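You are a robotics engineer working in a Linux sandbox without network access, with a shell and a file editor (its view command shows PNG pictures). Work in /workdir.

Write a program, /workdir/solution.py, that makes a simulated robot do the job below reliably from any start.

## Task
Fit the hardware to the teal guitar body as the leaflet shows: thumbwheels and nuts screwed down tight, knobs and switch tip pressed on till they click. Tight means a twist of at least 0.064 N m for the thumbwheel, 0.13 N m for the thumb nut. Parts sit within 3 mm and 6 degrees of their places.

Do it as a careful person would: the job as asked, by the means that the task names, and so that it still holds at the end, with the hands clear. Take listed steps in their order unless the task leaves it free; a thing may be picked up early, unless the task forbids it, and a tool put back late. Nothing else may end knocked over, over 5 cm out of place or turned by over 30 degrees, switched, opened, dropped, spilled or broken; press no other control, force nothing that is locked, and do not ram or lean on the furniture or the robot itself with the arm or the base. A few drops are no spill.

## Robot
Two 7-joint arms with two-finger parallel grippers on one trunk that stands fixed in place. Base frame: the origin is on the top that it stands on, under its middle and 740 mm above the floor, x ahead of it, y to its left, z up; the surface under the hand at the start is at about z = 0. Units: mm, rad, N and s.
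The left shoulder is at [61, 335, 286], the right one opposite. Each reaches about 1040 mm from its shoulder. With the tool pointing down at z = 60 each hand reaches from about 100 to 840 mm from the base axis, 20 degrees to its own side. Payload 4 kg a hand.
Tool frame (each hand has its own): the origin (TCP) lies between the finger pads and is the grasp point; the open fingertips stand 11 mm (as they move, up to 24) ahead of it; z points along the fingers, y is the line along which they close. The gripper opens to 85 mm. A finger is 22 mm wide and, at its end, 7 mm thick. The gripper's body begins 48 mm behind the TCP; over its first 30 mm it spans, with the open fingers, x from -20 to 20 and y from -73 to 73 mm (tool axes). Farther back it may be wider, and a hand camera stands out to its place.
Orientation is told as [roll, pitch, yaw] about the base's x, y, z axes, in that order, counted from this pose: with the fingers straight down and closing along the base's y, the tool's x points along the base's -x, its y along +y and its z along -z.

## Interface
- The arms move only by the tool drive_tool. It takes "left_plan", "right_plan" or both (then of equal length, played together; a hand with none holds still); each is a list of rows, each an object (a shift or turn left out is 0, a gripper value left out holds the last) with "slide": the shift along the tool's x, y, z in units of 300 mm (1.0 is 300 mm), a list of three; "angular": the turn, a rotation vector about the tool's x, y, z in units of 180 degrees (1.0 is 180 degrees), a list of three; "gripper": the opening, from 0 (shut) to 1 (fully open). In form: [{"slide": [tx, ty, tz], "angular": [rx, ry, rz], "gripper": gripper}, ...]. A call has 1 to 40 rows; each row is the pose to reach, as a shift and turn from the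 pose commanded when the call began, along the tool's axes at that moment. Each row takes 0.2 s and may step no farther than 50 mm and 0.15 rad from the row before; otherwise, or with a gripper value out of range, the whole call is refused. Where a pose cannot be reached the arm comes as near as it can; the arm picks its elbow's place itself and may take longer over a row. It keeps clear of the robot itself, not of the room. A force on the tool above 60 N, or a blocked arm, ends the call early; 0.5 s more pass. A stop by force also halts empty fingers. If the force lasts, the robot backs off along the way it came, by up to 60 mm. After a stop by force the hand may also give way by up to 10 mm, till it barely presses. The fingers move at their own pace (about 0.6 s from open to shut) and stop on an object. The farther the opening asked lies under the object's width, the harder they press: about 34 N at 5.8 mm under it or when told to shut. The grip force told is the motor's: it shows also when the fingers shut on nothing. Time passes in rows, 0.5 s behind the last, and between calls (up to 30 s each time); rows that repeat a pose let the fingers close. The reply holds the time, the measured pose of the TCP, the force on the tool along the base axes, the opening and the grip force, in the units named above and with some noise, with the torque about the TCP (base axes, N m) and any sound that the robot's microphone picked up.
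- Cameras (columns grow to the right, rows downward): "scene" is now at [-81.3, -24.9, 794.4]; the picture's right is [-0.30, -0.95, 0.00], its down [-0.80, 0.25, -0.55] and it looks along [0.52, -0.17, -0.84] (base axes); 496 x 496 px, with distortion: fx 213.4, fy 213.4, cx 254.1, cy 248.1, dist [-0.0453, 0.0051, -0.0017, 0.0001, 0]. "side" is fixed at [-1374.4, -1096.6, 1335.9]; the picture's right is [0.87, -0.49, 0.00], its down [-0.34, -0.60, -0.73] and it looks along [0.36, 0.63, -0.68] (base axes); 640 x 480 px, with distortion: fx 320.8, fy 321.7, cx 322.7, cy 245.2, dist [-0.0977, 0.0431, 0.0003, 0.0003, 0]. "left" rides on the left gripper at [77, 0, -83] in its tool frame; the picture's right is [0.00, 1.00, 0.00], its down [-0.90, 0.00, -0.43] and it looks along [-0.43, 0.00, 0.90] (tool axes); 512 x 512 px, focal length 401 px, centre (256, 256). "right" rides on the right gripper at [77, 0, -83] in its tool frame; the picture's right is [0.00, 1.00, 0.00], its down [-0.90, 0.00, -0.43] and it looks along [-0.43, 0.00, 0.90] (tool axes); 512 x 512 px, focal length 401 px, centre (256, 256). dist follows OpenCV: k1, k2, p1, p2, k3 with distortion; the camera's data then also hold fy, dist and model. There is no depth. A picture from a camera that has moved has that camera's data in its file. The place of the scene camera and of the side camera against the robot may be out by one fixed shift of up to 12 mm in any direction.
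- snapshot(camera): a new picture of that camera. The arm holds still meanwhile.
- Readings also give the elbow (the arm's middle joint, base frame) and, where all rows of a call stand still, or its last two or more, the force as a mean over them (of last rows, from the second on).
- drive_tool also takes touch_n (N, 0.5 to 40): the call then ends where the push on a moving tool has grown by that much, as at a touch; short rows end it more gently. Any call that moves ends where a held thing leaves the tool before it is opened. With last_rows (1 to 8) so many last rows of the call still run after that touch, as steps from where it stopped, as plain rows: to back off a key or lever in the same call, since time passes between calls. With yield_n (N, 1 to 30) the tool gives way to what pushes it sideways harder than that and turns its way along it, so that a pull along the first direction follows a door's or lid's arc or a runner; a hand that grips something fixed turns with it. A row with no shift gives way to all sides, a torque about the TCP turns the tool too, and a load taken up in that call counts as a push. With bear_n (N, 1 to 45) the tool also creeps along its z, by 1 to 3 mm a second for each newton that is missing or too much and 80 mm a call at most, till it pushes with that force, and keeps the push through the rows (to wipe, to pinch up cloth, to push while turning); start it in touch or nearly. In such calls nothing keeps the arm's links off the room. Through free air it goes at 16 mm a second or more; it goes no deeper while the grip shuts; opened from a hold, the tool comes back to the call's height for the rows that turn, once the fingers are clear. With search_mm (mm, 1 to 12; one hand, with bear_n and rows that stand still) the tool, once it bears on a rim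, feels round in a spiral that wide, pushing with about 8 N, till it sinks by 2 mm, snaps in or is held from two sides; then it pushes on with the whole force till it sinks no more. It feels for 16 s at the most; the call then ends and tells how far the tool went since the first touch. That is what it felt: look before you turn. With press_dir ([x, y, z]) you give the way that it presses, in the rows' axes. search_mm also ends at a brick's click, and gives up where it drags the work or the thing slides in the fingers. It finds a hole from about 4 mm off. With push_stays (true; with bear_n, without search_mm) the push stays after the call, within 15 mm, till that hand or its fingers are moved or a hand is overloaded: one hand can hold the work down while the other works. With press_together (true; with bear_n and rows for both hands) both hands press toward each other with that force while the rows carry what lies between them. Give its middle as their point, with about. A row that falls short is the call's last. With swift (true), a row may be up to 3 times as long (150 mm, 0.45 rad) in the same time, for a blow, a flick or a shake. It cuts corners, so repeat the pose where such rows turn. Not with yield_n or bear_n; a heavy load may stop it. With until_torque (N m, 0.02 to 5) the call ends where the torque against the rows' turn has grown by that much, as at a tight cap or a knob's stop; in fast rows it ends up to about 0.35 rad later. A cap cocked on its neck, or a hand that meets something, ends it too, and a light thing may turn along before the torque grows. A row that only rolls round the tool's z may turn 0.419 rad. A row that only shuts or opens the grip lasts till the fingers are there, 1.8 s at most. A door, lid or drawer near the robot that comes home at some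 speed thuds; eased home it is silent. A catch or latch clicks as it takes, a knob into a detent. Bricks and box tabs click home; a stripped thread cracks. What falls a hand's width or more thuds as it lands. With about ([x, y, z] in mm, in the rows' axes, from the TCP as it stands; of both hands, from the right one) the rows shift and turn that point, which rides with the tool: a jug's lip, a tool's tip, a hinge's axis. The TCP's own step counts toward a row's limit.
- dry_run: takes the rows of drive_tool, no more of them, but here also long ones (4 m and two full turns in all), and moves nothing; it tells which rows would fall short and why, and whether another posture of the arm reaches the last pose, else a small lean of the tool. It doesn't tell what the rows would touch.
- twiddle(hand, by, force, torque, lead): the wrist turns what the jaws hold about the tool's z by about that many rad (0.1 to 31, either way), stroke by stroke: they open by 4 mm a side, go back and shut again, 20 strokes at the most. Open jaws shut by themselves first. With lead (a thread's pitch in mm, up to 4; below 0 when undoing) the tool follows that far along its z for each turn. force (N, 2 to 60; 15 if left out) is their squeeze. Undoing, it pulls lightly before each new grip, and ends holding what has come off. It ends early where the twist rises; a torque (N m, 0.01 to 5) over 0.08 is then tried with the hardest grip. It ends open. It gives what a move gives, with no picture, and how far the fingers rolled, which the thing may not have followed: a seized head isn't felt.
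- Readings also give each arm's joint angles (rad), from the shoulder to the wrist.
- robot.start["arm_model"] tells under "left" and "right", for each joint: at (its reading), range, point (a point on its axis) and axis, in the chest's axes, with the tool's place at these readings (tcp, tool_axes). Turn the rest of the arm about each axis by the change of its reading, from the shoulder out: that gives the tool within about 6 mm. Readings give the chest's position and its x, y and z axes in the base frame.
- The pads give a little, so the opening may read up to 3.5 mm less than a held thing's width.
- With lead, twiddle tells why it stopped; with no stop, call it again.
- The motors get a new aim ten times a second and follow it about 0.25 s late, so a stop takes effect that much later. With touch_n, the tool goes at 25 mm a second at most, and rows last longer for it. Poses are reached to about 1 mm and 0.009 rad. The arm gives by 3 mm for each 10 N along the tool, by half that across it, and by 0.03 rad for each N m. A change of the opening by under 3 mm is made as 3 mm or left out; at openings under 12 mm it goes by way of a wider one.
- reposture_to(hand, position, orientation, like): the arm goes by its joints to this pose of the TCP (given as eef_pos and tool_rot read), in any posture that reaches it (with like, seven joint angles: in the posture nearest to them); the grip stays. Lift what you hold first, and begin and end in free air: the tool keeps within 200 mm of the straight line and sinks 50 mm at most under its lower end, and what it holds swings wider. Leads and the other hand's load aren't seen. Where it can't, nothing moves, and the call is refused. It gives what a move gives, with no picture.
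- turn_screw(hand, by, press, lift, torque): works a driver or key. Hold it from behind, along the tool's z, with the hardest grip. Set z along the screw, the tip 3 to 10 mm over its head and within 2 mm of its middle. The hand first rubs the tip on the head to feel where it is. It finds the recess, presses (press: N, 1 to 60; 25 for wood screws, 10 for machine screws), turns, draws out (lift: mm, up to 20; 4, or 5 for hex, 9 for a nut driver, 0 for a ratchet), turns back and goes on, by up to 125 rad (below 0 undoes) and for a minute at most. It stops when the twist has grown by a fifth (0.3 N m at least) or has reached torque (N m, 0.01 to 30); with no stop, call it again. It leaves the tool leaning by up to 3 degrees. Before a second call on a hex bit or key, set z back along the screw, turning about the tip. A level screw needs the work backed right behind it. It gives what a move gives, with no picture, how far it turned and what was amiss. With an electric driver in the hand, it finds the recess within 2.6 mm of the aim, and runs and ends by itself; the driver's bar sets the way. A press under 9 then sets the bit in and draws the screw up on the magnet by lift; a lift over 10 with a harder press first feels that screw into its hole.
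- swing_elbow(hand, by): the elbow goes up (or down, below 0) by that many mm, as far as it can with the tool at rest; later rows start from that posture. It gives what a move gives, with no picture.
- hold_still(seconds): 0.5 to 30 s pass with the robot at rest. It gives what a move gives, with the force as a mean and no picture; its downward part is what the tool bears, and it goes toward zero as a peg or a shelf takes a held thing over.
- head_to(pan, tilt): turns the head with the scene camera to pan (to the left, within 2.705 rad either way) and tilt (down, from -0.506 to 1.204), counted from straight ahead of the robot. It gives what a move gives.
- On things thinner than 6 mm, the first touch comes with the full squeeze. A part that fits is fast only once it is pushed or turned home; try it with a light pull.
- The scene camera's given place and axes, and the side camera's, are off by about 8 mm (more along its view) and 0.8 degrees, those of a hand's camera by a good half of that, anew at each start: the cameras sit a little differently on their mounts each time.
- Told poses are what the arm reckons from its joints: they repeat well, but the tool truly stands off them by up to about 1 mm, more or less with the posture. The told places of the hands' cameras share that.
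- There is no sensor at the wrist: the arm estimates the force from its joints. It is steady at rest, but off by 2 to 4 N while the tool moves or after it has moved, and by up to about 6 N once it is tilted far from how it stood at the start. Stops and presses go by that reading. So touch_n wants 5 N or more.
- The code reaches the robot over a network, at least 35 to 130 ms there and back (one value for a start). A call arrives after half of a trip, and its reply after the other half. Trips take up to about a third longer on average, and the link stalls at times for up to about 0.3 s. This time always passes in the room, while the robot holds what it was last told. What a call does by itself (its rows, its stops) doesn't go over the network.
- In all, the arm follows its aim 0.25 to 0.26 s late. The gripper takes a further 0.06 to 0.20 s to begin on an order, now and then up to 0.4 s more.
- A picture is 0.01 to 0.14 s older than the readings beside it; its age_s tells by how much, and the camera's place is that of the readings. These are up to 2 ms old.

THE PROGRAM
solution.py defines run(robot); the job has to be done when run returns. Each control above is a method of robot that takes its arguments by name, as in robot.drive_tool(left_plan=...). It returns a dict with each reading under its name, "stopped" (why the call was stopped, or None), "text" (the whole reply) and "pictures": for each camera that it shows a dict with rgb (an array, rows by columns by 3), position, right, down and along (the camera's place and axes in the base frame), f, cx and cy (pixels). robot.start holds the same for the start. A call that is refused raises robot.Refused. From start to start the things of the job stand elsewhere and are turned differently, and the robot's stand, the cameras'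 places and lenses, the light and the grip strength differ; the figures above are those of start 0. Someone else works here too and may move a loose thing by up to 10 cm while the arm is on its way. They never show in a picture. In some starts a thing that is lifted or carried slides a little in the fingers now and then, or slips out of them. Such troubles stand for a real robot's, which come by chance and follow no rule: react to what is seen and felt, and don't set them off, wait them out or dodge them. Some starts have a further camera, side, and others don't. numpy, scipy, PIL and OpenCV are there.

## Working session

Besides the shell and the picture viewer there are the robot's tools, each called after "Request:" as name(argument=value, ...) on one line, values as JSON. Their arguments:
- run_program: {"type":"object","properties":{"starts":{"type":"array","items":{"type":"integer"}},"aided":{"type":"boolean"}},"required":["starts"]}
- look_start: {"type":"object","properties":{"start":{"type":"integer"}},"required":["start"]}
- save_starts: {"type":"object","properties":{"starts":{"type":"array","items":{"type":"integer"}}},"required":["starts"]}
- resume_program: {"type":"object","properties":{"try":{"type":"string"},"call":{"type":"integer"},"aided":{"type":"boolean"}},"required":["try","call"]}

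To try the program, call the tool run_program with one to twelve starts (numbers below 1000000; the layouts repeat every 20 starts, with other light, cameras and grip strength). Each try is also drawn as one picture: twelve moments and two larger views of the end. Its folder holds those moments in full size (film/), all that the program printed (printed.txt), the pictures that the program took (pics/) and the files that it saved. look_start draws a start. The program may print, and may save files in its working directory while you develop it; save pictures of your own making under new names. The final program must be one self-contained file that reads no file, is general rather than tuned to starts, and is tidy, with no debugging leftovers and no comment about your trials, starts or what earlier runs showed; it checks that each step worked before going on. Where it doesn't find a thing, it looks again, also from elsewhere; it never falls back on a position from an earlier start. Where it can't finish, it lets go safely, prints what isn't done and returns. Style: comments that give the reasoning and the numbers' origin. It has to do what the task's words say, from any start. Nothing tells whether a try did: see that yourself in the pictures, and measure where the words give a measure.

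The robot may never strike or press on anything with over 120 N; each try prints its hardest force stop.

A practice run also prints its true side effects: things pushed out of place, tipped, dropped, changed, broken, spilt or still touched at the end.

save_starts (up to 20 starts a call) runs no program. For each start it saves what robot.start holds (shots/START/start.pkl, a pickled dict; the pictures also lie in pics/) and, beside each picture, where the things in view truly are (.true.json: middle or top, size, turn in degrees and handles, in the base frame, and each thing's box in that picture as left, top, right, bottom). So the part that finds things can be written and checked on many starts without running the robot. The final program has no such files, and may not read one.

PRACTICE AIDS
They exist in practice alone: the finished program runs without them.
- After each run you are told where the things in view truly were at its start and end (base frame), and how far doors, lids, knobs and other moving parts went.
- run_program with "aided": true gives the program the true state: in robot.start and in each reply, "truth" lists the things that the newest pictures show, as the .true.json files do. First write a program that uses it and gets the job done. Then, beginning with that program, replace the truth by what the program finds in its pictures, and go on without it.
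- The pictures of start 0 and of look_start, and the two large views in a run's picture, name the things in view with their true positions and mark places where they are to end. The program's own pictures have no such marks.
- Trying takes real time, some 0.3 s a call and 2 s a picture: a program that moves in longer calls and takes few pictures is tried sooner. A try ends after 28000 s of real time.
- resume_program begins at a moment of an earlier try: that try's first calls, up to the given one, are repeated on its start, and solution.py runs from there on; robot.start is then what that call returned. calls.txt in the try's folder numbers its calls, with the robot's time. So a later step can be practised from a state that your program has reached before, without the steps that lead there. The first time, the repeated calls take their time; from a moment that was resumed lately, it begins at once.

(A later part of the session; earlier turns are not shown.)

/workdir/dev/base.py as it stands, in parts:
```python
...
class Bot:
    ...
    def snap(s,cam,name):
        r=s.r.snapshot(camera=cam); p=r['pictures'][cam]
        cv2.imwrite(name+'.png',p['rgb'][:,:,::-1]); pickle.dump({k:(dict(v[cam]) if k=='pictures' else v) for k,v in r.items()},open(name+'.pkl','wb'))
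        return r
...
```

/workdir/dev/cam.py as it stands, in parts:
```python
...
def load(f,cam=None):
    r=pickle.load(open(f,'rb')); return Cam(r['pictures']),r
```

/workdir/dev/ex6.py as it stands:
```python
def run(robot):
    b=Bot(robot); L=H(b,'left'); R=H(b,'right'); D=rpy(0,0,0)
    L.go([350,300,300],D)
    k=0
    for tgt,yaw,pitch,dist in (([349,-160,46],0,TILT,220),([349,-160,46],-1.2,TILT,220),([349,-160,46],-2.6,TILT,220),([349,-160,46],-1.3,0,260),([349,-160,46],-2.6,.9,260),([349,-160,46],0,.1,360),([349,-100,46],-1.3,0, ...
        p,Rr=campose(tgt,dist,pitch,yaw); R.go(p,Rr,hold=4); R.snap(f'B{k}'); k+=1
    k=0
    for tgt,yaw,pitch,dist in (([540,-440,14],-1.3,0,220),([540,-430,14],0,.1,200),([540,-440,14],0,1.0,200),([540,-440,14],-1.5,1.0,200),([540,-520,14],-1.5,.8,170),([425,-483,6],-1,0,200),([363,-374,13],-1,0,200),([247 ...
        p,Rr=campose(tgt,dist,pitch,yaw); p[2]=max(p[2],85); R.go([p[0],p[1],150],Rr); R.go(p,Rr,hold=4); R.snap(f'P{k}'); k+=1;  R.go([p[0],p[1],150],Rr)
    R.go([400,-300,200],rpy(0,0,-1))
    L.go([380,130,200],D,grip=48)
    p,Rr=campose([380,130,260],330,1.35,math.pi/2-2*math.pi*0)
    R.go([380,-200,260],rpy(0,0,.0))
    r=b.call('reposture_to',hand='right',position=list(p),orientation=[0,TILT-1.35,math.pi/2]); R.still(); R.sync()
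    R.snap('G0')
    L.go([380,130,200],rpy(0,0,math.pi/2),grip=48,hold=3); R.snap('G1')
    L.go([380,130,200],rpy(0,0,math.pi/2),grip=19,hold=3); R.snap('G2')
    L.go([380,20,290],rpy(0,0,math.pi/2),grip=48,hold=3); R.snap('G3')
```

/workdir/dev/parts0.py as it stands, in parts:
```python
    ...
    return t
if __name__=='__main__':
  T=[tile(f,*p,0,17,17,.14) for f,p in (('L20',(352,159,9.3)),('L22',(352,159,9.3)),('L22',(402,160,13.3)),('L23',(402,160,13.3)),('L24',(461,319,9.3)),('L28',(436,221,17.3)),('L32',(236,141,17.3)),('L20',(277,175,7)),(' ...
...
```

View /workdir/dev/v/a.png

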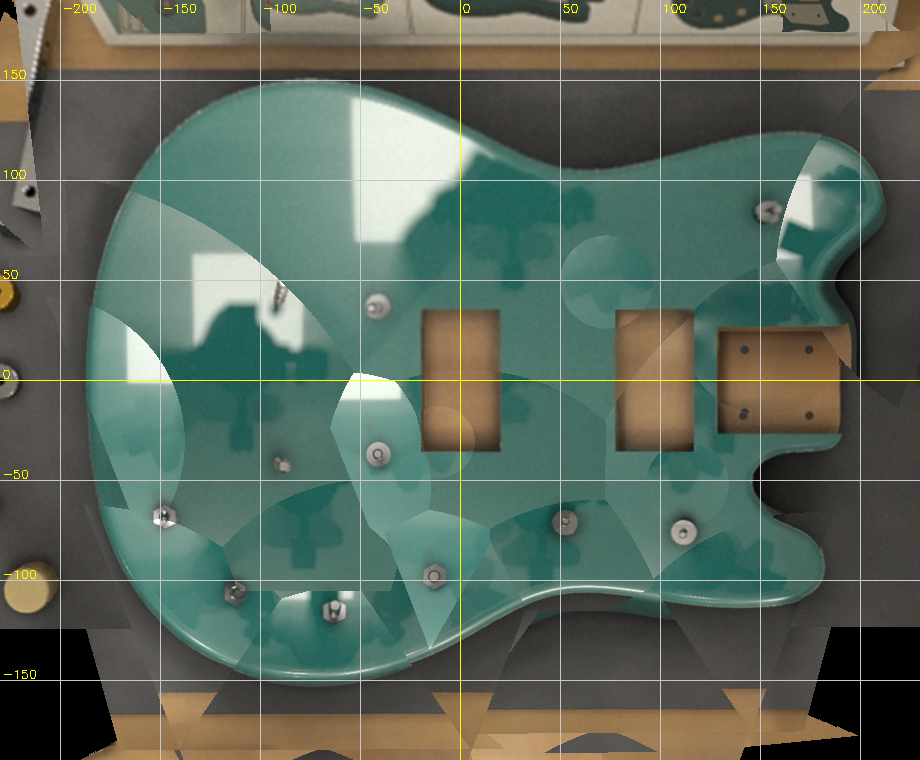

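```bash
cd /workdir; cat > dev/maps.py <<'E'
import sys; sys.path.insert(0,'dev')
import numpy as np, cv2, pickle
OUT=np.array([(-187,0),(-182,55),(-165,98),(-135,132),(-100,148),(-70,151),(-35,141),(5,119),(35,107),(65,105),(110,114),(160,125),(190,117),(212,88),(205,70),(188,50),(190,27),(190,-30),(160,-35),(146,-50),(155,-68),(178,-82),(182,-98),(165,-112),(120,-112),(65,-105),(30,-111),(-10,-132),(-45,-148),(-80,-152),(-120,-141),(-160,-106),(-181,-58)],float)
def proj(p,P):
    R=np.array([p['right'],p['down'],p['along']]).T
    c=(P-p['position'])@R; x=c[...,0]/c[...,2]; y=c[...,1]/c[...,2]
    if 'dist' in p:
        k1,k2,p1,p2,k3=p['dist']; r=x*x+y*y; s=1+r*(k1+r*(k2+r*k3))
        x,y=x*s+2*p1*x*y+p2*(r+2*x*x),y*s+p1*(r+2*y*y)+2*p2*x*y
    return np.stack([p['cx']+p['f']*x,p['cy']+p.get('fy',p['f'])*y],-1).astype(np.float32)
def ortho(p,z,res,x0=-100,x1=900,y0=-1000,y1=900):
    X,Y=np.meshgrid(np.arange(x0,x1,res),np.arange(y0,y1,res),indexing='ij')
    uv=proj(p,np.stack([X,Y,np.full(X.shape,z)],-1).astype(float))
    return cv2.remap(p['rgb'],uv[...,0],uv[...,1],cv2.INTER_CUBIC)
def findbody(p):
    res=4; o=ortho(p,46,res).astype(np.float32)
    teal=((o[...,1]>1.15*o[...,0]+3)&(o[...,2]>1.03*o[...,0])).astype(np.float32)
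    best=(-9,)
    for a in np.radians(np.arange(-180,180,2)):
        c,s=np.cos(a),np.sin(a); q=OUT@np.array([[c,s],[-s,c]])/res+64
        m=np.zeros((129,129),np.uint8); cv2.fillPoly(m,[np.round(q[:,::-1]*16).astype(np.int32)],1,shift=4)
        t=2*m.astype(np.float32)-cv2.dilate(m,np.ones((11,11)))
        sc=cv2.filter2D(teal,-1,t/m.sum(),borderType=cv2.BORDER_CONSTANT)
        i,j=np.unravel_index(sc.argmax(),sc.shape)
        if sc[i,j]>best[0]: best=(sc[i,j],-100+i*res,-1000+j*res,np.degrees(a))
    return best
if __name__=='__main__':
    ALL=pickle.load(open('dev/truth.pkl','rb')); B={}; tiles=[]
    for s in range(20):
        r=pickle.load(open(f'shots/{s}/start.pkl','rb')); p=r['pictures']['scene']
        b=findbody(p); B[s]=b; print(s,np.round(b,2),[ (t['centre'],t['size'],t['yaw']) for t in ALL[s] if t['name']=='leaflet'])
        o=ortho(p,0,2,-60,760,b[2]-700,b[2]+700)[::-1,::-1,::-1].copy()
        for t in ALL[s]:
            c=t['centre']; cv2.circle(o,(int((b[2]+700-c[1])/2),int((760-c[0])/2)),8,(255,0,255),1)
        cv2.putText(o,str(s),(3,20),0,.8,(0,255,255),2)
        tiles.append(cv2.resize(o,(420,246),interpolation=cv2.INTER_AREA))
    pickle.dump(B,open('dev/bodies.pkl','wb'))
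    cv2.imwrite('dev/v/a.png',np.vstack([np.hstack(tiles[r*4:r*4+4]) for r in range(5)]))
E
python3 dev/maps.py
```

```text
0 [  0.61 356.   -96.   -88.  ] []
1 [  0.68 356.   -96.   -84.  ] []
2 [  0.66 392.    -4.    74.  ] []
3 [  0.68 340.    16.   -88.  ] []
4 [  0.69 388.   -88.    70.  ] [([626.0, -100.0, 133.0], [420.0, 193.0, 265.0], -90.0)]
5 [  0.64 376.     4.    74.  ] [([626.0, 0.0, 133.0], [420.0, 193.0, 265.0], -90.0)]
6 [  0.66 348.   -84.   -88.  ] []
7 [   0.75  352.   -384.    -88.  ] []
8 [  0.66 368.   -96.    74.  ] []
9 [  0.57 384.    -4.    74.  ] []
10 [   0.68  292.   -120.    -88.  ] []
11 [  0.68 376.   -48.    74.  ] []
12 [   0.74  284.   -240.    -90.  ] []
13 [   0.69  336.   -168.    -86.  ] []
14 [   0.73  280.   -240.    -88.  ] []
15 [  0.63 380.    -4.    74.  ] []
16 [  0.62 400.     0.    74.  ] []
17 [  0.62 340.   112.   -88.  ] []
18 [   0.59  384.   -100.     68.  ] []
19 [  0.65 320.    68.   -88.  ] []
```

View /workdir/dev/v/a.png

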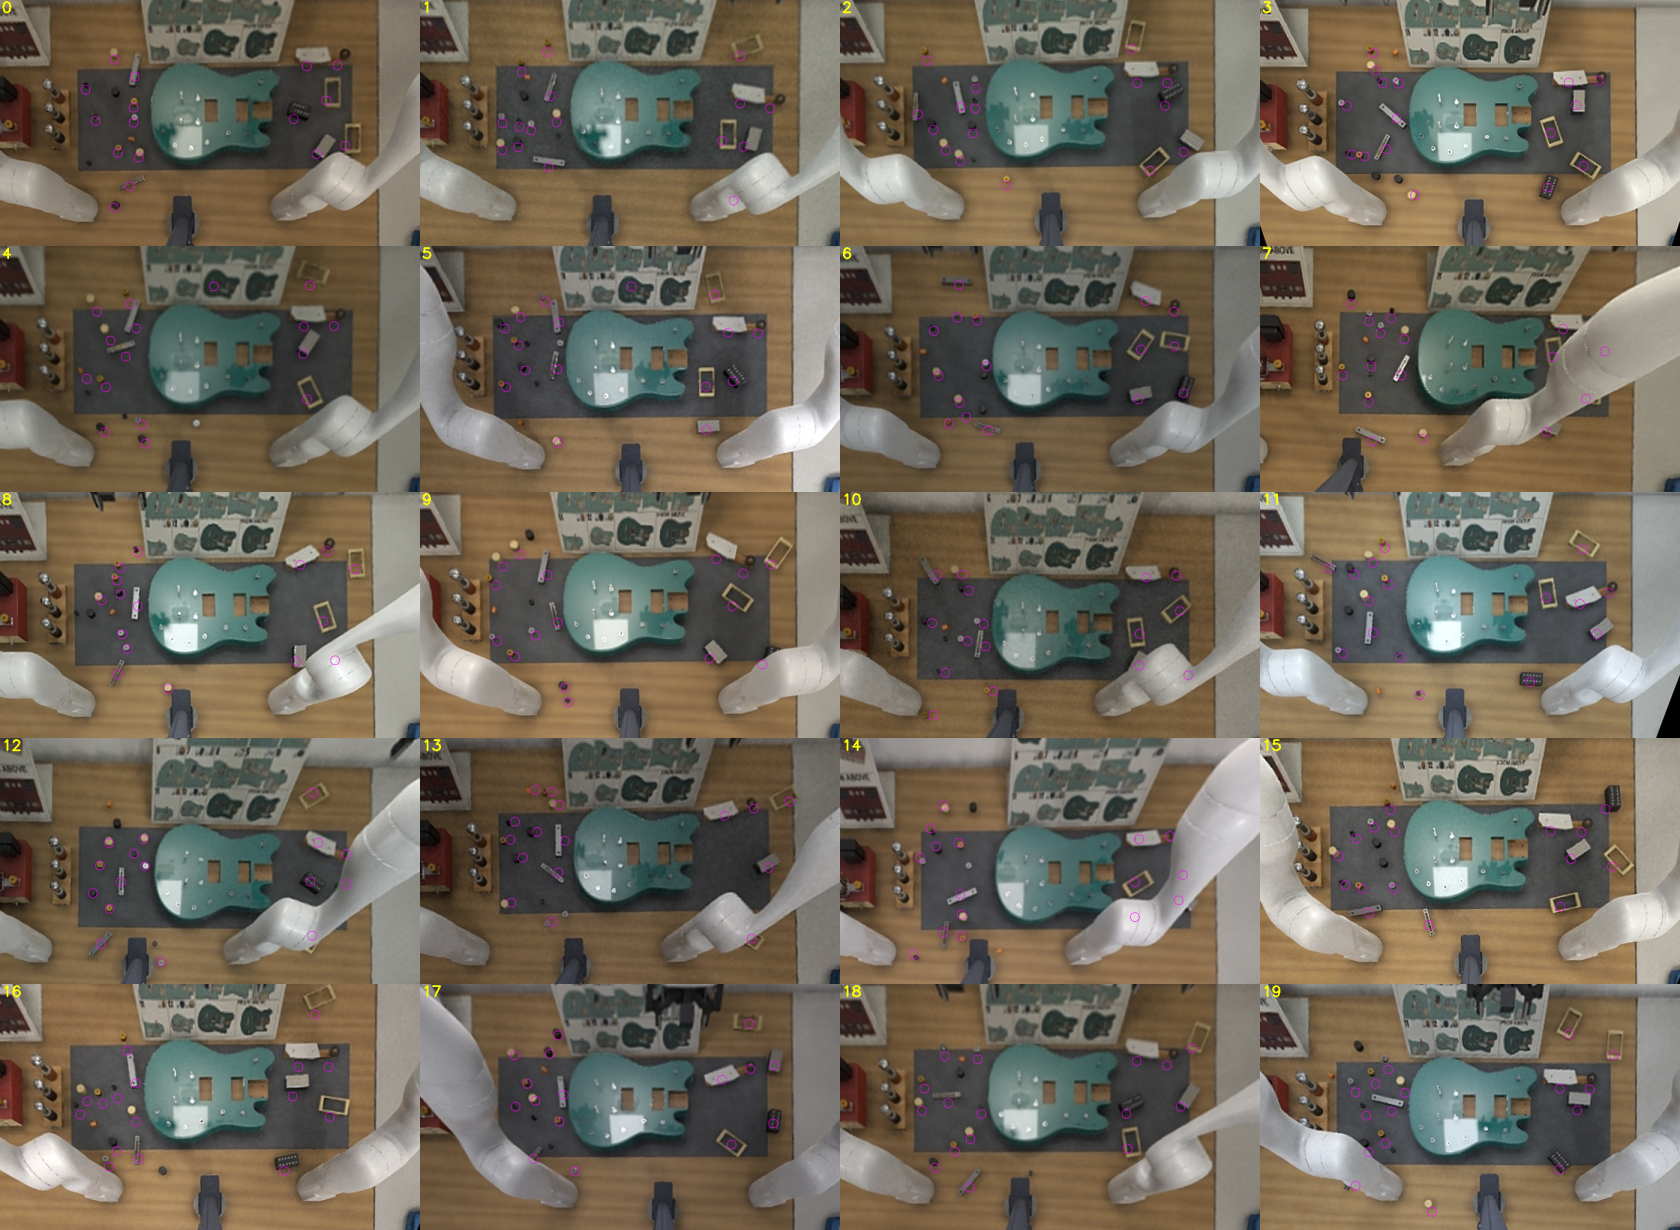

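```bash
mkdir -p /workdir/src; cd /workdir; cat > src/a_head.py <<'E'
"""Fit the hardware to the teal guitar body in the leaflet's order.

Units are mm, rad and N; places are in the base frame unless a name says otherwise.
"""
import itertools
import math

import cv2
import numpy as np
from scipy.optimize import least_squares
from scipy.spatial.transform import Rotation

UP = np.array([0.0, 0.0, 1.0])


class Trouble(Exception):
    """A step did not work; the text says what was seen or felt."""


# ---------------------------------------------------------------- geometry

def wrap(angle, period=2 * math.pi):
    return (angle + period / 2) % period - period / 2


def unit(vector):
    return vector / np.maximum(np.linalg.norm(vector, axis=-1, keepdims=True), 1e-9)


def turn(rotation_vector):
    return Rotation.from_rotvec(rotation_vector).as_matrix()


def turn_z(angle):
    c, s = math.cos(angle), math.sin(angle)
    return np.array([[c, -s, 0.0], [s, c, 0.0], [0.0, 0.0, 1.0]])


def turn_y(angle):
    c, s = math.cos(angle), math.sin(angle)
    return np.array([[c, 0.0, s], [0.0, 1.0, 0.0], [-s, 0.0, c]])


class Pose:
    """A place p and three axes, the columns of R. a @ b is b seen from the frame that holds a."""

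    def __init__(self, p=(0.0, 0.0, 0.0), R=np.eye(3)):
        self.p = np.array(p, float)
        self.R = R

    def __matmul__(self, other):
        return Pose(self.apply(other.p), self.R @ other.R)

    def apply(self, points):
        return np.asarray(points, float) @ self.R.T + self.p

    def local(self, points):
        return (np.asarray(points, float) - self.p) @ self.R

    def inverse(self):
        return Pose(-self.p @ self.R, self.R.T)

    def shifted(self, by):
        return Pose(self.p + by, self.R)

    def towards(self, other, share):
        swing = Rotation.from_matrix(self.R.T @ other.R).as_rotvec()
        return Pose(self.p + share * (other.p - self.p), self.R @ turn(share * swing))

    def gap(self, other):
        """Distance and angle to another pose."""
        cosine = (np.trace(self.R.T @ other.R) - 1) / 2
        return np.linalg.norm(other.p - self.p), math.acos(min(1.0, max(-1.0, cosine)))

    @property
    def yaw(self):
        return math.atan2(self.R[1, 0], self.R[0, 0])


def upright(p, yaw=0.0):
    return Pose(p, turn_z(yaw))


def tool_axes(heading, lean=0.0):
    """Fingers down and the camera towards heading; a lean above 0 lifts the camera's side."""
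    return turn_z(heading) @ np.diag([1.0, -1.0, -1.0]) @ turn_y(lean)
E
cat > src/b_view.py <<'E'


# ---------------------------------------------------------------- pictures

CAMERA_AT = np.array([77.0, 0.0, -83.0])    # the hand camera in the tool frame, from the data sheet
CAMERA_TILT = math.atan2(0.43, 0.90)        # with this lean it looks straight down


class View:
    """One picture with its camera. mount is the shift and turn by which the told camera is off."""

    def __init__(self, picture, mount=None, hidden=None):
        self.rgb = picture['rgb'].astype(np.float32)
        u, _, vt = np.linalg.svd(np.array([picture['right'], picture['down'], picture['along']]).T)
        self.told = Pose(picture['position'], u @ vt)
        self.focal = np.array([picture['f'], picture.get('fy', picture['f'])])
        self.centre = np.array([picture['cx'], picture['cy']])
        self.dist = picture.get('dist')
        self.usable = np.zeros(self.rgb.shape[:2], np.uint8)
        self.usable[3:-3, 3:-3] = 1
        if hidden is not None:
            self.usable[hidden] = 0
        self.camera = self.told
        if mount is not None:
            self.remount(mount)

    def remount(self, mount):
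        self.camera = self.told @ Pose(mount[:3], turn(mount[3:]))
        return self

    def project(self, points):
        c = self.camera.local(points)
        xy = c[..., :2] / np.maximum(c[..., 2:], 1e-3)
        if self.dist is not None:
            k1, k2, p1, p2, k3 = self.dist
            x, y = np.moveaxis(np.clip(xy, -2, 2), -1, 0)
            r = x * x + y * y
            s = 1 + r * (k1 + r * (k2 + r * k3))
            xy = np.stack([x * s + 2 * p1 * x * y + p2 * (r + 2 * x * x),
                           y * s + 2 * p2 * x * y + p1 * (r + 2 * y * y)], -1)
        return np.clip(self.centre + self.focal * xy, -1e4, 1e4)

    def colours(self, pixels):
        return sample(self.rgb, pixels)

    def shows(self, pixels):
        return sample(self.usable, pixels, cv2.INTER_NEAREST, cv2.BORDER_CONSTANT) > 0


def sample(image, pixels, how=cv2.INTER_LINEAR, border=cv2.BORDER_REPLICATE):
    """The image's values at pixels (..., 2). remap takes only 32767 a side, hence the folding."""
    flat = np.asarray(pixels, np.float32).reshape(-1, 2)
    folded = np.resize(flat, (len(flat) // 256 + 1, 256, 2))
    values = cv2.remap(image, folded, None, how, borderMode=border)
    return values.reshape((-1,) + image.shape[2:])[:len(flat)].reshape(pixels.shape[:-1] + image.shape[2:])


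class Grid:
    """Square cells on a level plane; the first index runs along x."""

    def __init__(self, low, high, cell):
        self.low, self.cell = np.array(low, float), cell
        self.xy = np.stack(np.meshgrid(np.arange(low[0], high[0], cell),
                                       np.arange(low[1], high[1], cell), indexing='ij'), -1)
        self.shape = self.xy.shape[:2]

    def at(self, z):
        return np.dstack([self.xy, np.full(self.shape, float(z))])

    def pixels(self, points):
        return ((np.asarray(points)[..., :2] - self.low) / self.cell)[..., ::-1]

    def fill(self, *polygons):
        mask = np.zeros(self.shape, np.uint8)
        for polygon in polygons:
            cv2.fillPoly(mask, [np.round(self.pixels(polygon) * 16).astype(np.int32)], 1, shift=4)
        return mask
E
cat > src/c_arm.py <<'E'


# ---------------------------------------------------------------- arms

UPPER_ARM, FOREARM, WRIST_TO_TCP = 421.0, 314.0, 309.0    # from robot.start["arm_model"]
SHOULDERS = {'left': np.array([60.0, 330.0, 286.0]), 'right': np.array([60.0, -330.0, 286.0])}
ROW_MM, ROW_RAD = 45.0, 0.14    # a tenth under the limits of one row
FULL_OPEN = 85.0
TRAVEL_Z = 170.0                # TCP height between places: a held part clears the body and its posts
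HIGH_Z = 300.0                  # TCP height over unknown things: the fingertips clear a 265 mm leaflet


def tip_reach(opening):
    """How far the fingertips stand ahead of the TCP: 11 mm when open, on 57 mm parallel links."""
    return math.sqrt(57.0 ** 2 - (opening / 2 - 5.9) ** 2) - 32.8


def finger_mask(opening):
    """The part of a hand camera's picture that the fingers and their links may cover."""
    mask = np.zeros((512, 512), np.uint8)
    camera = Pose(CAMERA_AT, turn_y(-CAMERA_TILT) @ turn_z(math.pi / 2))
    tip, inner = tip_reach(opening), opening / 2
    # The margins allow for a camera that sits a few mm off its told place.
    for side in (-1, 1):
        corners = [(x, side * y, z) for x in (-15, 15)
                   for y, z in ((inner - 2, tip + 3), (inner + 11, tip + 3), (inner + 17, tip - 6),
                                (inner - 2, tip - 40), (inner + 24, tip - 40), (inner + 30, tip - 60))]
        c = camera.local(corners)
        pixels = 256 + 401 * c[:, :2] / c[:, 2:]
        cv2.fillConvexPoly(mask, cv2.convexHull(pixels.astype(np.int32)), 1)
    mask[496:] = 1
    return mask > 0


def rows_along(path):
    """Cut a finely sampled path into rows that keep within a row's limits."""
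    gaps = [a.gap(b) for a, b in zip(path, path[1:])]
    run = np.cumsum([0.0] + [max(d / ROW_MM, a / ROW_RAD) + 1e-9 for d, a in gaps])
    places = np.interp(np.linspace(0, run[-1], math.ceil(run[-1]) + 1)[1:], run, np.arange(len(path)))
    index = np.minimum(places.astype(int), len(path) - 2)
    return [path[i].towards(path[i + 1], place - i) for i, place in zip(index, places)]


def straight(start, goal, step=ROW_MM):
    distance, angle = start.gap(goal)
    count = max(1, math.ceil(max(distance / step, angle / ROW_RAD)))
    return [start.towards(goal, (k + 1) / count) for k in range(count)]


class Arm:
    """One arm with its gripper and camera. aim is the pose last commanded, from which rows count."""

    def __init__(self, robot, name):
        self.robot, self.name = robot, name
        self.side = 1 if name == 'left' else -1
        self.shoulder = SHOULDERS[name]
        self.reply = robot.start
        self.aim = self.pose
        self.mount = np.zeros(6)
        self.body = None        # the body's pose as this arm reckons it, once its camera is calibrated
        self.parked = False

    def read(self, key):
        return np.array(self.reply[f'{self.name}_{key}'], float)

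    @property
    def pose(self):
        axes = Rotation.from_euler('xyz', self.read('tool_rot')).as_matrix() @ np.diag([-1.0, 1.0, -1.0])
        return Pose(self.read('eef_pos'), axes)

    @property
    def width(self):
        return float(self.read('gripper_width'))

    def look(self):
        picture = self.robot.snapshot(camera=self.name)['pictures'][self.name]
        return View(picture, self.mount, finger_mask(min(self.width, FULL_OPEN)))

    def plan(self, rows, opening=None):
        plan = []
        for pose in rows:
            step = self.aim.inverse() @ pose
            row = {'slide': (step.p / 300).tolist(),
                   'angular': (Rotation.from_matrix(step.R).as_rotvec() / math.pi).tolist()}
            if opening is not None:
                row['gripper'] = min(max(opening / FULL_OPEN, 0.0), 1.0)
            plan.append(row)
        return {f'{self.name}_plan': plan}

    def drive(self, rows, opening=None, **options):
        """Play the rows. Returns why they ended early, or None."""
        self.parked = False
        for first in range(0, len(rows), 40):
            batch = rows[first:first + 40]
            self.reply = self.robot.drive_tool(**self.plan(batch, opening), **options)
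            self.aim = batch[-1]
            stopped = self.reply['stopped'] or ('out of reach' if 'out of reach' in self.reply['text'] else None)
            if stopped or 'bear_n' in options:
                self.rest()
                return stopped
        return None

    def rest(self):
        """Let the arm come to rest and count on from where it stands."""
        self.reply = self.robot.hold_still(seconds=0.5)
        self.aim = self.pose

    def can_follow(self, rows):
        """Ask the robot. dry_run takes only 40 rows, but long ones, so the rows are thinned out."""
        every = math.ceil(len(rows) / 40)
        return 'every row is in reach' in self.robot.dry_run(**self.plan(rows[::-every][::-1]))['text']

    def reaches(self, pose):
        """Whether the wrist's middle lies in reach with the elbow up and the last three joints in range."""
        offset = pose.p - WRIST_TO_TCP * pose.R[:, 2] - self.shoulder
        distance, radius = np.linalg.norm(offset), math.hypot(*offset[:2])
        # The elbow's range allows 244 to 735 mm.
        if not 254 < distance < 722 or radius < 150:
            return False
        rise = math.atan2(offset[2], radius) + math.acos(
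            (UPPER_ARM ** 2 + distance ** 2 - FOREARM ** 2) / (2 * UPPER_ARM * distance))
        elbow = UPPER_ARM * np.append(offset[:2] / radius * math.cos(rise), math.sin(rise))
        bend = math.acos(min(1.0, (offset - elbow) @ pose.R[:, 2] / FOREARM))
        _, azimuth, _, _, _, roll = self.polar(pose)
        return bend < 1.9 and abs(roll) < 2.5 and abs(azimuth) < 2.3

    def polar(self, pose):
        """A pose as the arm sees it: the wrist's radius and azimuth about the shoulder, the TCP's
        height, and the tool's tilt (two values) and roll against the arm's upright plane."""
        offset = pose.p - WRIST_TO_TCP * pose.R[:, 2] - self.shoulder
        azimuth = math.atan2(offset[1], offset[0])
        axes = turn_z(-azimuth) @ pose.R
        hinge = np.cross(-UP, axes[:, 2])
        tilt = unit(hinge) * math.atan2(np.linalg.norm(hinge), -axes[2, 2])
        level = turn(-tilt) @ axes
        return np.array([math.hypot(*offset[:2]), azimuth, pose.p[2], tilt[0], tilt[1],
                         math.atan2(level[1, 0], level[0, 0])])

    def from_polar(self, polar):
        radius, azimuth, z, tilt_x, tilt_y, roll = polar
        axes = turn_z(azimuth) @ turn([tilt_x, tilt_y, 0.0]) @ tool_axes(roll)
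        p = self.shoulder + turn_z(azimuth)[:, 0] * radius + WRIST_TO_TCP * axes[:, 2]
        return Pose([p[0], p[1], z], axes)

    def routes(self, goal, height):
        """Paths to goal that rise to height, swing round the shoulder and come down again.

        The roll goes the way that the last joint allows, not the shortest way. The swing's three
        forms (direct, radius first, azimuth first) give a choice of ways past the mast."""
        def raised(pose):
            return pose.shifted(-pose.R[:, 2] * max(0.0, height - pose.p[2]) / max(-pose.R[2, 2], 0.5))

        def within_reach(polar):
            rise = polar[2] + WRIST_TO_TCP * math.cos(math.hypot(polar[3], polar[4])) - self.shoulder[2]
            polar[0] = min(polar[0], math.sqrt(724 ** 2 - rise ** 2))
            return polar

        start, end = within_reach(self.polar(raised(self.aim))), within_reach(self.polar(raised(goal)))
        last_joint = -self.side * self.read('joint angles')[6]
        start[5] = last_joint + wrap(start[5] - last_joint)
        for corner in ((start + end) / 2, np.r_[end[0], start[1], end[2:]], np.r_[start[0], end[1], start[2:]]):
            swing = [self.from_polar(a + share * (b - a))
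                     for a, b in ((start, corner), (corner, end)) for share in np.linspace(0, 1, 12)]
            yield rows_along([self.aim] + swing + [goal])
E
cat > dev/survey_main.py <<'E'


import pickle
OUTLINE=np.array([(-187,0),(-182,55),(-165,98),(-135,132),(-100,148),(-70,151),(-35,141),(5,119),(35,107),(65,105),(110,114),(160,125),(190,117),(212,88),(205,70),(188,50),(190,27),(190,-30),(160,-35),(146,-50),(155,-68),(178,-82),(182,-98),(165,-112),(120,-112),(65,-105),(30,-111),(-10,-132),(-45,-148),(-80,-152),(-120,-141),(-160,-106),(-181,-58)],float)
def box(u,v,a,b): return np.array([(u-a/2,v-b/2),(u+a/2,v-b/2),(u+a/2,v+b/2),(u-a/2,v+b/2)])
RECESSES=[box(0,0,39.3,71.2),box(97,0,39.3,71.2),box(159,0,61.8,53.7)]
def spot_body(view,grid,yaws):
    px=view.project(grid.at(46)); r,g,b=np.moveaxis(view.colours(px),-1,0)
    teal=(g>1.15*r+3)&(b>1.03*r); bright=np.minimum(r,b)>np.median(g[teal]) if teal.any() else teal
    ev=(np.where(teal,1.0,np.where(bright,0.0,-1.0))*view.shows(px)).astype(np.float32)
    t=Grid((-260,-260),(260+grid.cell/2,260+grid.cell/2),grid.cell); best=(-9,)
    for a in yaws:
        R=turn_z(a)[:2,:2]; m=t.fill(OUTLINE@R.T); k=int(40/grid.cell)|1
        T=1.5*m-.5*cv2.dilate(m,np.ones((k,k)))-4.0*t.fill(*[c@R.T for c in RECESSES])
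        sc=cv2.filter2D(ev,-1,(T/m.sum()).astype(np.float32),borderType=cv2.BORDER_CONSTANT)
        i=np.unravel_index(sc.argmax(),sc.shape)
        if sc[i]>best[0]: best=(sc[i],upright([*grid.xy[i],46],a))
    return best
def hand_points():
    P=[(x,y,z) for x in (-11,11) for y in (-55,55) for z in (11,-25)]+[(x,y,-50) for x in (-20,20) for y in (-73,73)]
    P+=[(99,y,z) for y in (-15,15) for z in (-81,-110)]+[(-56,y,-81) for y in (-20,20)]
    P+=[(46*math.cos(a),46*math.sin(a),z) for a in np.arange(8)*math.pi/4 for z in (-90,-150,-210,-270,-330)]
    return np.array(P,float)
HP=hand_points()
def clear(pose):
    P=pose.apply(HP); c=np.hypot(P[:,0],P[:,1]).min()-55
    for s in SHOULDERS.values(): c=min(c,np.hypot(np.maximum(np.hypot(*(P[:,:2]-s[:2]).T)-55,0),np.maximum(P[:,2]-350,0)).min())
    return c
def go(arm,goal,height):
    for rows in arm.routes(goal,height):
        if min(clear(r) for r in rows)>min(25,clear(arm.aim)-1) and arm.can_follow(rows):
            st=arm.drive(rows+[goal]*3,FULL_OPEN)
            print(arm.name,'t',arm.reply['time'],'rows',len(rows),'stop',st,'p',goal.p.round(),'pol',arm.polar(goal)[[0,1,3,4,5]].round(2),'J',arm.read('joint angles').round(2),'elbow',arm.read('elbow'),'err',np.round(arm.pose.gap(goal),3))
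            return True
        print('  route refused',round(min(clear(r) for r in rows)),arm.robot.dry_run(**arm.plan(rows[::-math.ceil(len(rows)/40)][::-1]))['text'][:200])
    return False
def view_pose(target,dist,heading,lean):
    R=tool_axes(heading,lean); along=R@turn_y(-CAMERA_TILT-.12)[:,2]
    return Pose(target-dist*along-R@CAMERA_AT,R)
def park(arm):
    go(arm,arm.from_polar([380,arm.side*.9,330,0,0,0]),HIGH_Z)
DATA=[]
def shot(arm,tag):
    r=arm.robot.snapshot(camera=arm.name); DATA.append(dict(tag=tag,arm=arm.name,pic=r['pictures'][arm.name],p=arm.pose.p,R=arm.pose.R,w=arm.width,truth=r.get('truth')))
def run(robot):
    L,Rr=Arm(robot,'left'),Arm(robot,'right')
    sc,body=spot_body(View(robot.start['pictures']['scene']),Grid((0,-800),(800,800),5),np.radians(np.arange(-180,180,4)))
    print('body',sc,body.p,body.yaw)
    park(Rr)
    for arm,us in ((L,(-420,-230,0)),(Rr,(500,290,0))):
        spots=[]
        for k,u in enumerate(us):
            vs=[-270,-30,200] if u else [-250,0]
            spots+=[body.apply([u,v,-46]) for v in (vs if k%2==0 else vs[::-1])]
        for t in spots:
            C=[]
            for h in np.arange(16)*math.pi/8:
                for lean in (0,.25,.5,.7):
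                    g=view_pose(t,370,h,lean); g=view_pose(t,370+(HIGH_Z-g.p[2])/math.cos(lean-CAMERA_TILT-.12),h,lean)
                    if arm.reaches(g) and clear(g)>30 and g.apply(HP)[:,0].max()<body.p[0]+330:
                        C.append((abs(lean-.5)*4+abs(arm.polar(g)[5])*.3+abs(arm.polar(g)[5]-arm.polar(arm.aim)[5])*.2,g))
            C.sort(key=lambda c:c[0])
            for _,g in C[:3]:
                if go(arm,g,HIGH_Z): shot(arm,'survey'); break
            else: print('no view of',t.round(),len(C))
        t=body.apply([60,0,0])
        for roll,lean,dist in ((-2.1,0,200),(-1.5,.6,230),(-.7,0,170),(0,.6,200),(.7,0,240),(1.5,.6,200),(2.1,0,190)):
            C=[]
            for h in np.arange(24)*math.pi/12:
                for l in (0,.2,.4,.6):
                    g=view_pose(t,dist,h,l)
                    if arm.reaches(g) and clear(g)>30: C.append((abs(arm.polar(g)[5]-roll)+abs(l-lean),g))
            C.sort(key=lambda c:c[0])
            for c,g in C[:2]:
                if c<.8 and go(arm,g,130): shot(arm,'calib'); break
            else: print('no calib view',roll)
        park(arm)
    pickle.dump(dict(body=(body.p,body.yaw),data=DATA),open('data.pkl','wb'))
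E
cat src/a_head.py src/b_view.py src/c_arm.py dev/survey_main.py > solution.py
python3 - <<'E'
import sys,pickle,time; sys.path.insert(0,'/workdir')
import importlib, solution as S, numpy as np, cv2
B=pickle.load(open('dev/bodies.pkl','rb'))
for s in range(20):
    r=pickle.load(open(f'shots/{s}/start.pkl','rb')); t=time.time()
    sc,b=S.spot_body(S.View(r['pictures']['scene']),S.Grid((0,-800),(800,800),5),np.radians(np.arange(-180,180,4)))
    print(s,round(sc,2),b.p,round(np.degrees(b.yaw)),round(time.time()-t,1))
ims=[]
for w in ('00','19','38','85'):
    import glob
    f=glob.glob(f'runs/004_start0/W{w}*.png')
    if not f: continue
    im=cv2.imread(f[0]); m=S.finger_mask(float(w)).astype(np.uint8)
    cv2.drawContours(im,cv2.findContours(m,0,2)[0],-1,(0,0,255),1); ims.append(im[256:])
print(glob.glob('runs/004_start0/W*.png'))
cv2.imwrite('dev/v/a.png',np.hstack(ims))
E
```

```text
0 1.03 [ 360. -100.   46.] -88 0.2
1 1.11 [ 360. -100.   46.] -88 0.2
2 1.08 [370.   5.  46.] -88 0.2
3 1.11 [340.  15.  46.] -88 0.2
4 1.04 [365. -85.  46.] -88 0.2
5 1.06 [350.  15.  46.] -88 0.2
6 1.08 [350. -85.  46.] -88 0.2
7 1.13 [ 360. -385.   46.] -92 0.2
8 1.07 [350. -90.  46.] -88 0.2
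9 0.97 [360.  10.  46.] -88 0.2
10 1.07 [ 295. -120.   46.] -88 0.2
11 1.04 [350. -35.  46.] -88 0.2
12 1.11 [ 285. -240.   46.] -88 0.2
13 1.1 [ 340. -170.   46.] -88 0.2
14 1.1 [ 280. -240.   46.] -88 0.2
15 1.04 [355.   5.  46.] -88 0.2
16 1.03 [375.  10.  46.] -88 0.2
17 1.07 [340. 110.  46.] -88 0.2
18 1.01 [365. -95.  46.] -88 0.2
19 1.08 [320.  65.  46.] -88 0.2
['runs/004_start0/W12.png', 'runs/004_start0/W25.png', 'runs/004_start0/W48.png', 'runs/004_start0/W19.png', 'runs/004_start0/W38.png', 'runs/004_start0/W85.png', 'runs/004_start0/W00.png', 'runs/004_start0/W60.png']
```

View /workdir/dev/v/a.png

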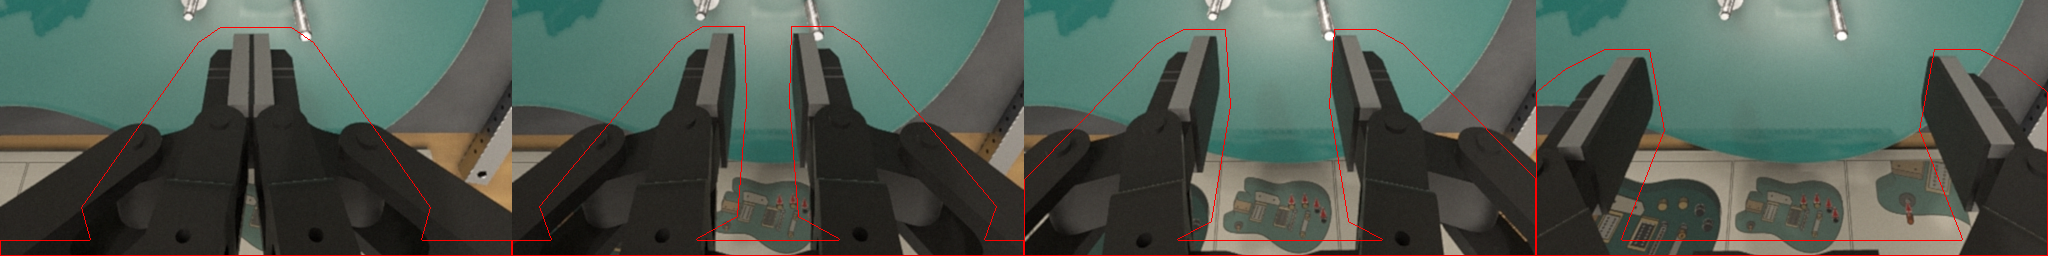

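```bash
cd /workdir; python3 - <<'E'
s=open('src/c_arm.py').read()
s=s.replace("(inner - 2, tip - 40), (inner + 24, tip - 40), (inner + 30, tip - 60))]","(inner - 2, tip - 60), (inner + 45, tip - 28), (inner + 70, tip - 60))]")
open('src/c_arm.py','w').write(s)
E
cat src/a_head.py src/b_view.py src/c_arm.py dev/survey_main.py > solution.py
```

```text
(no output)
```

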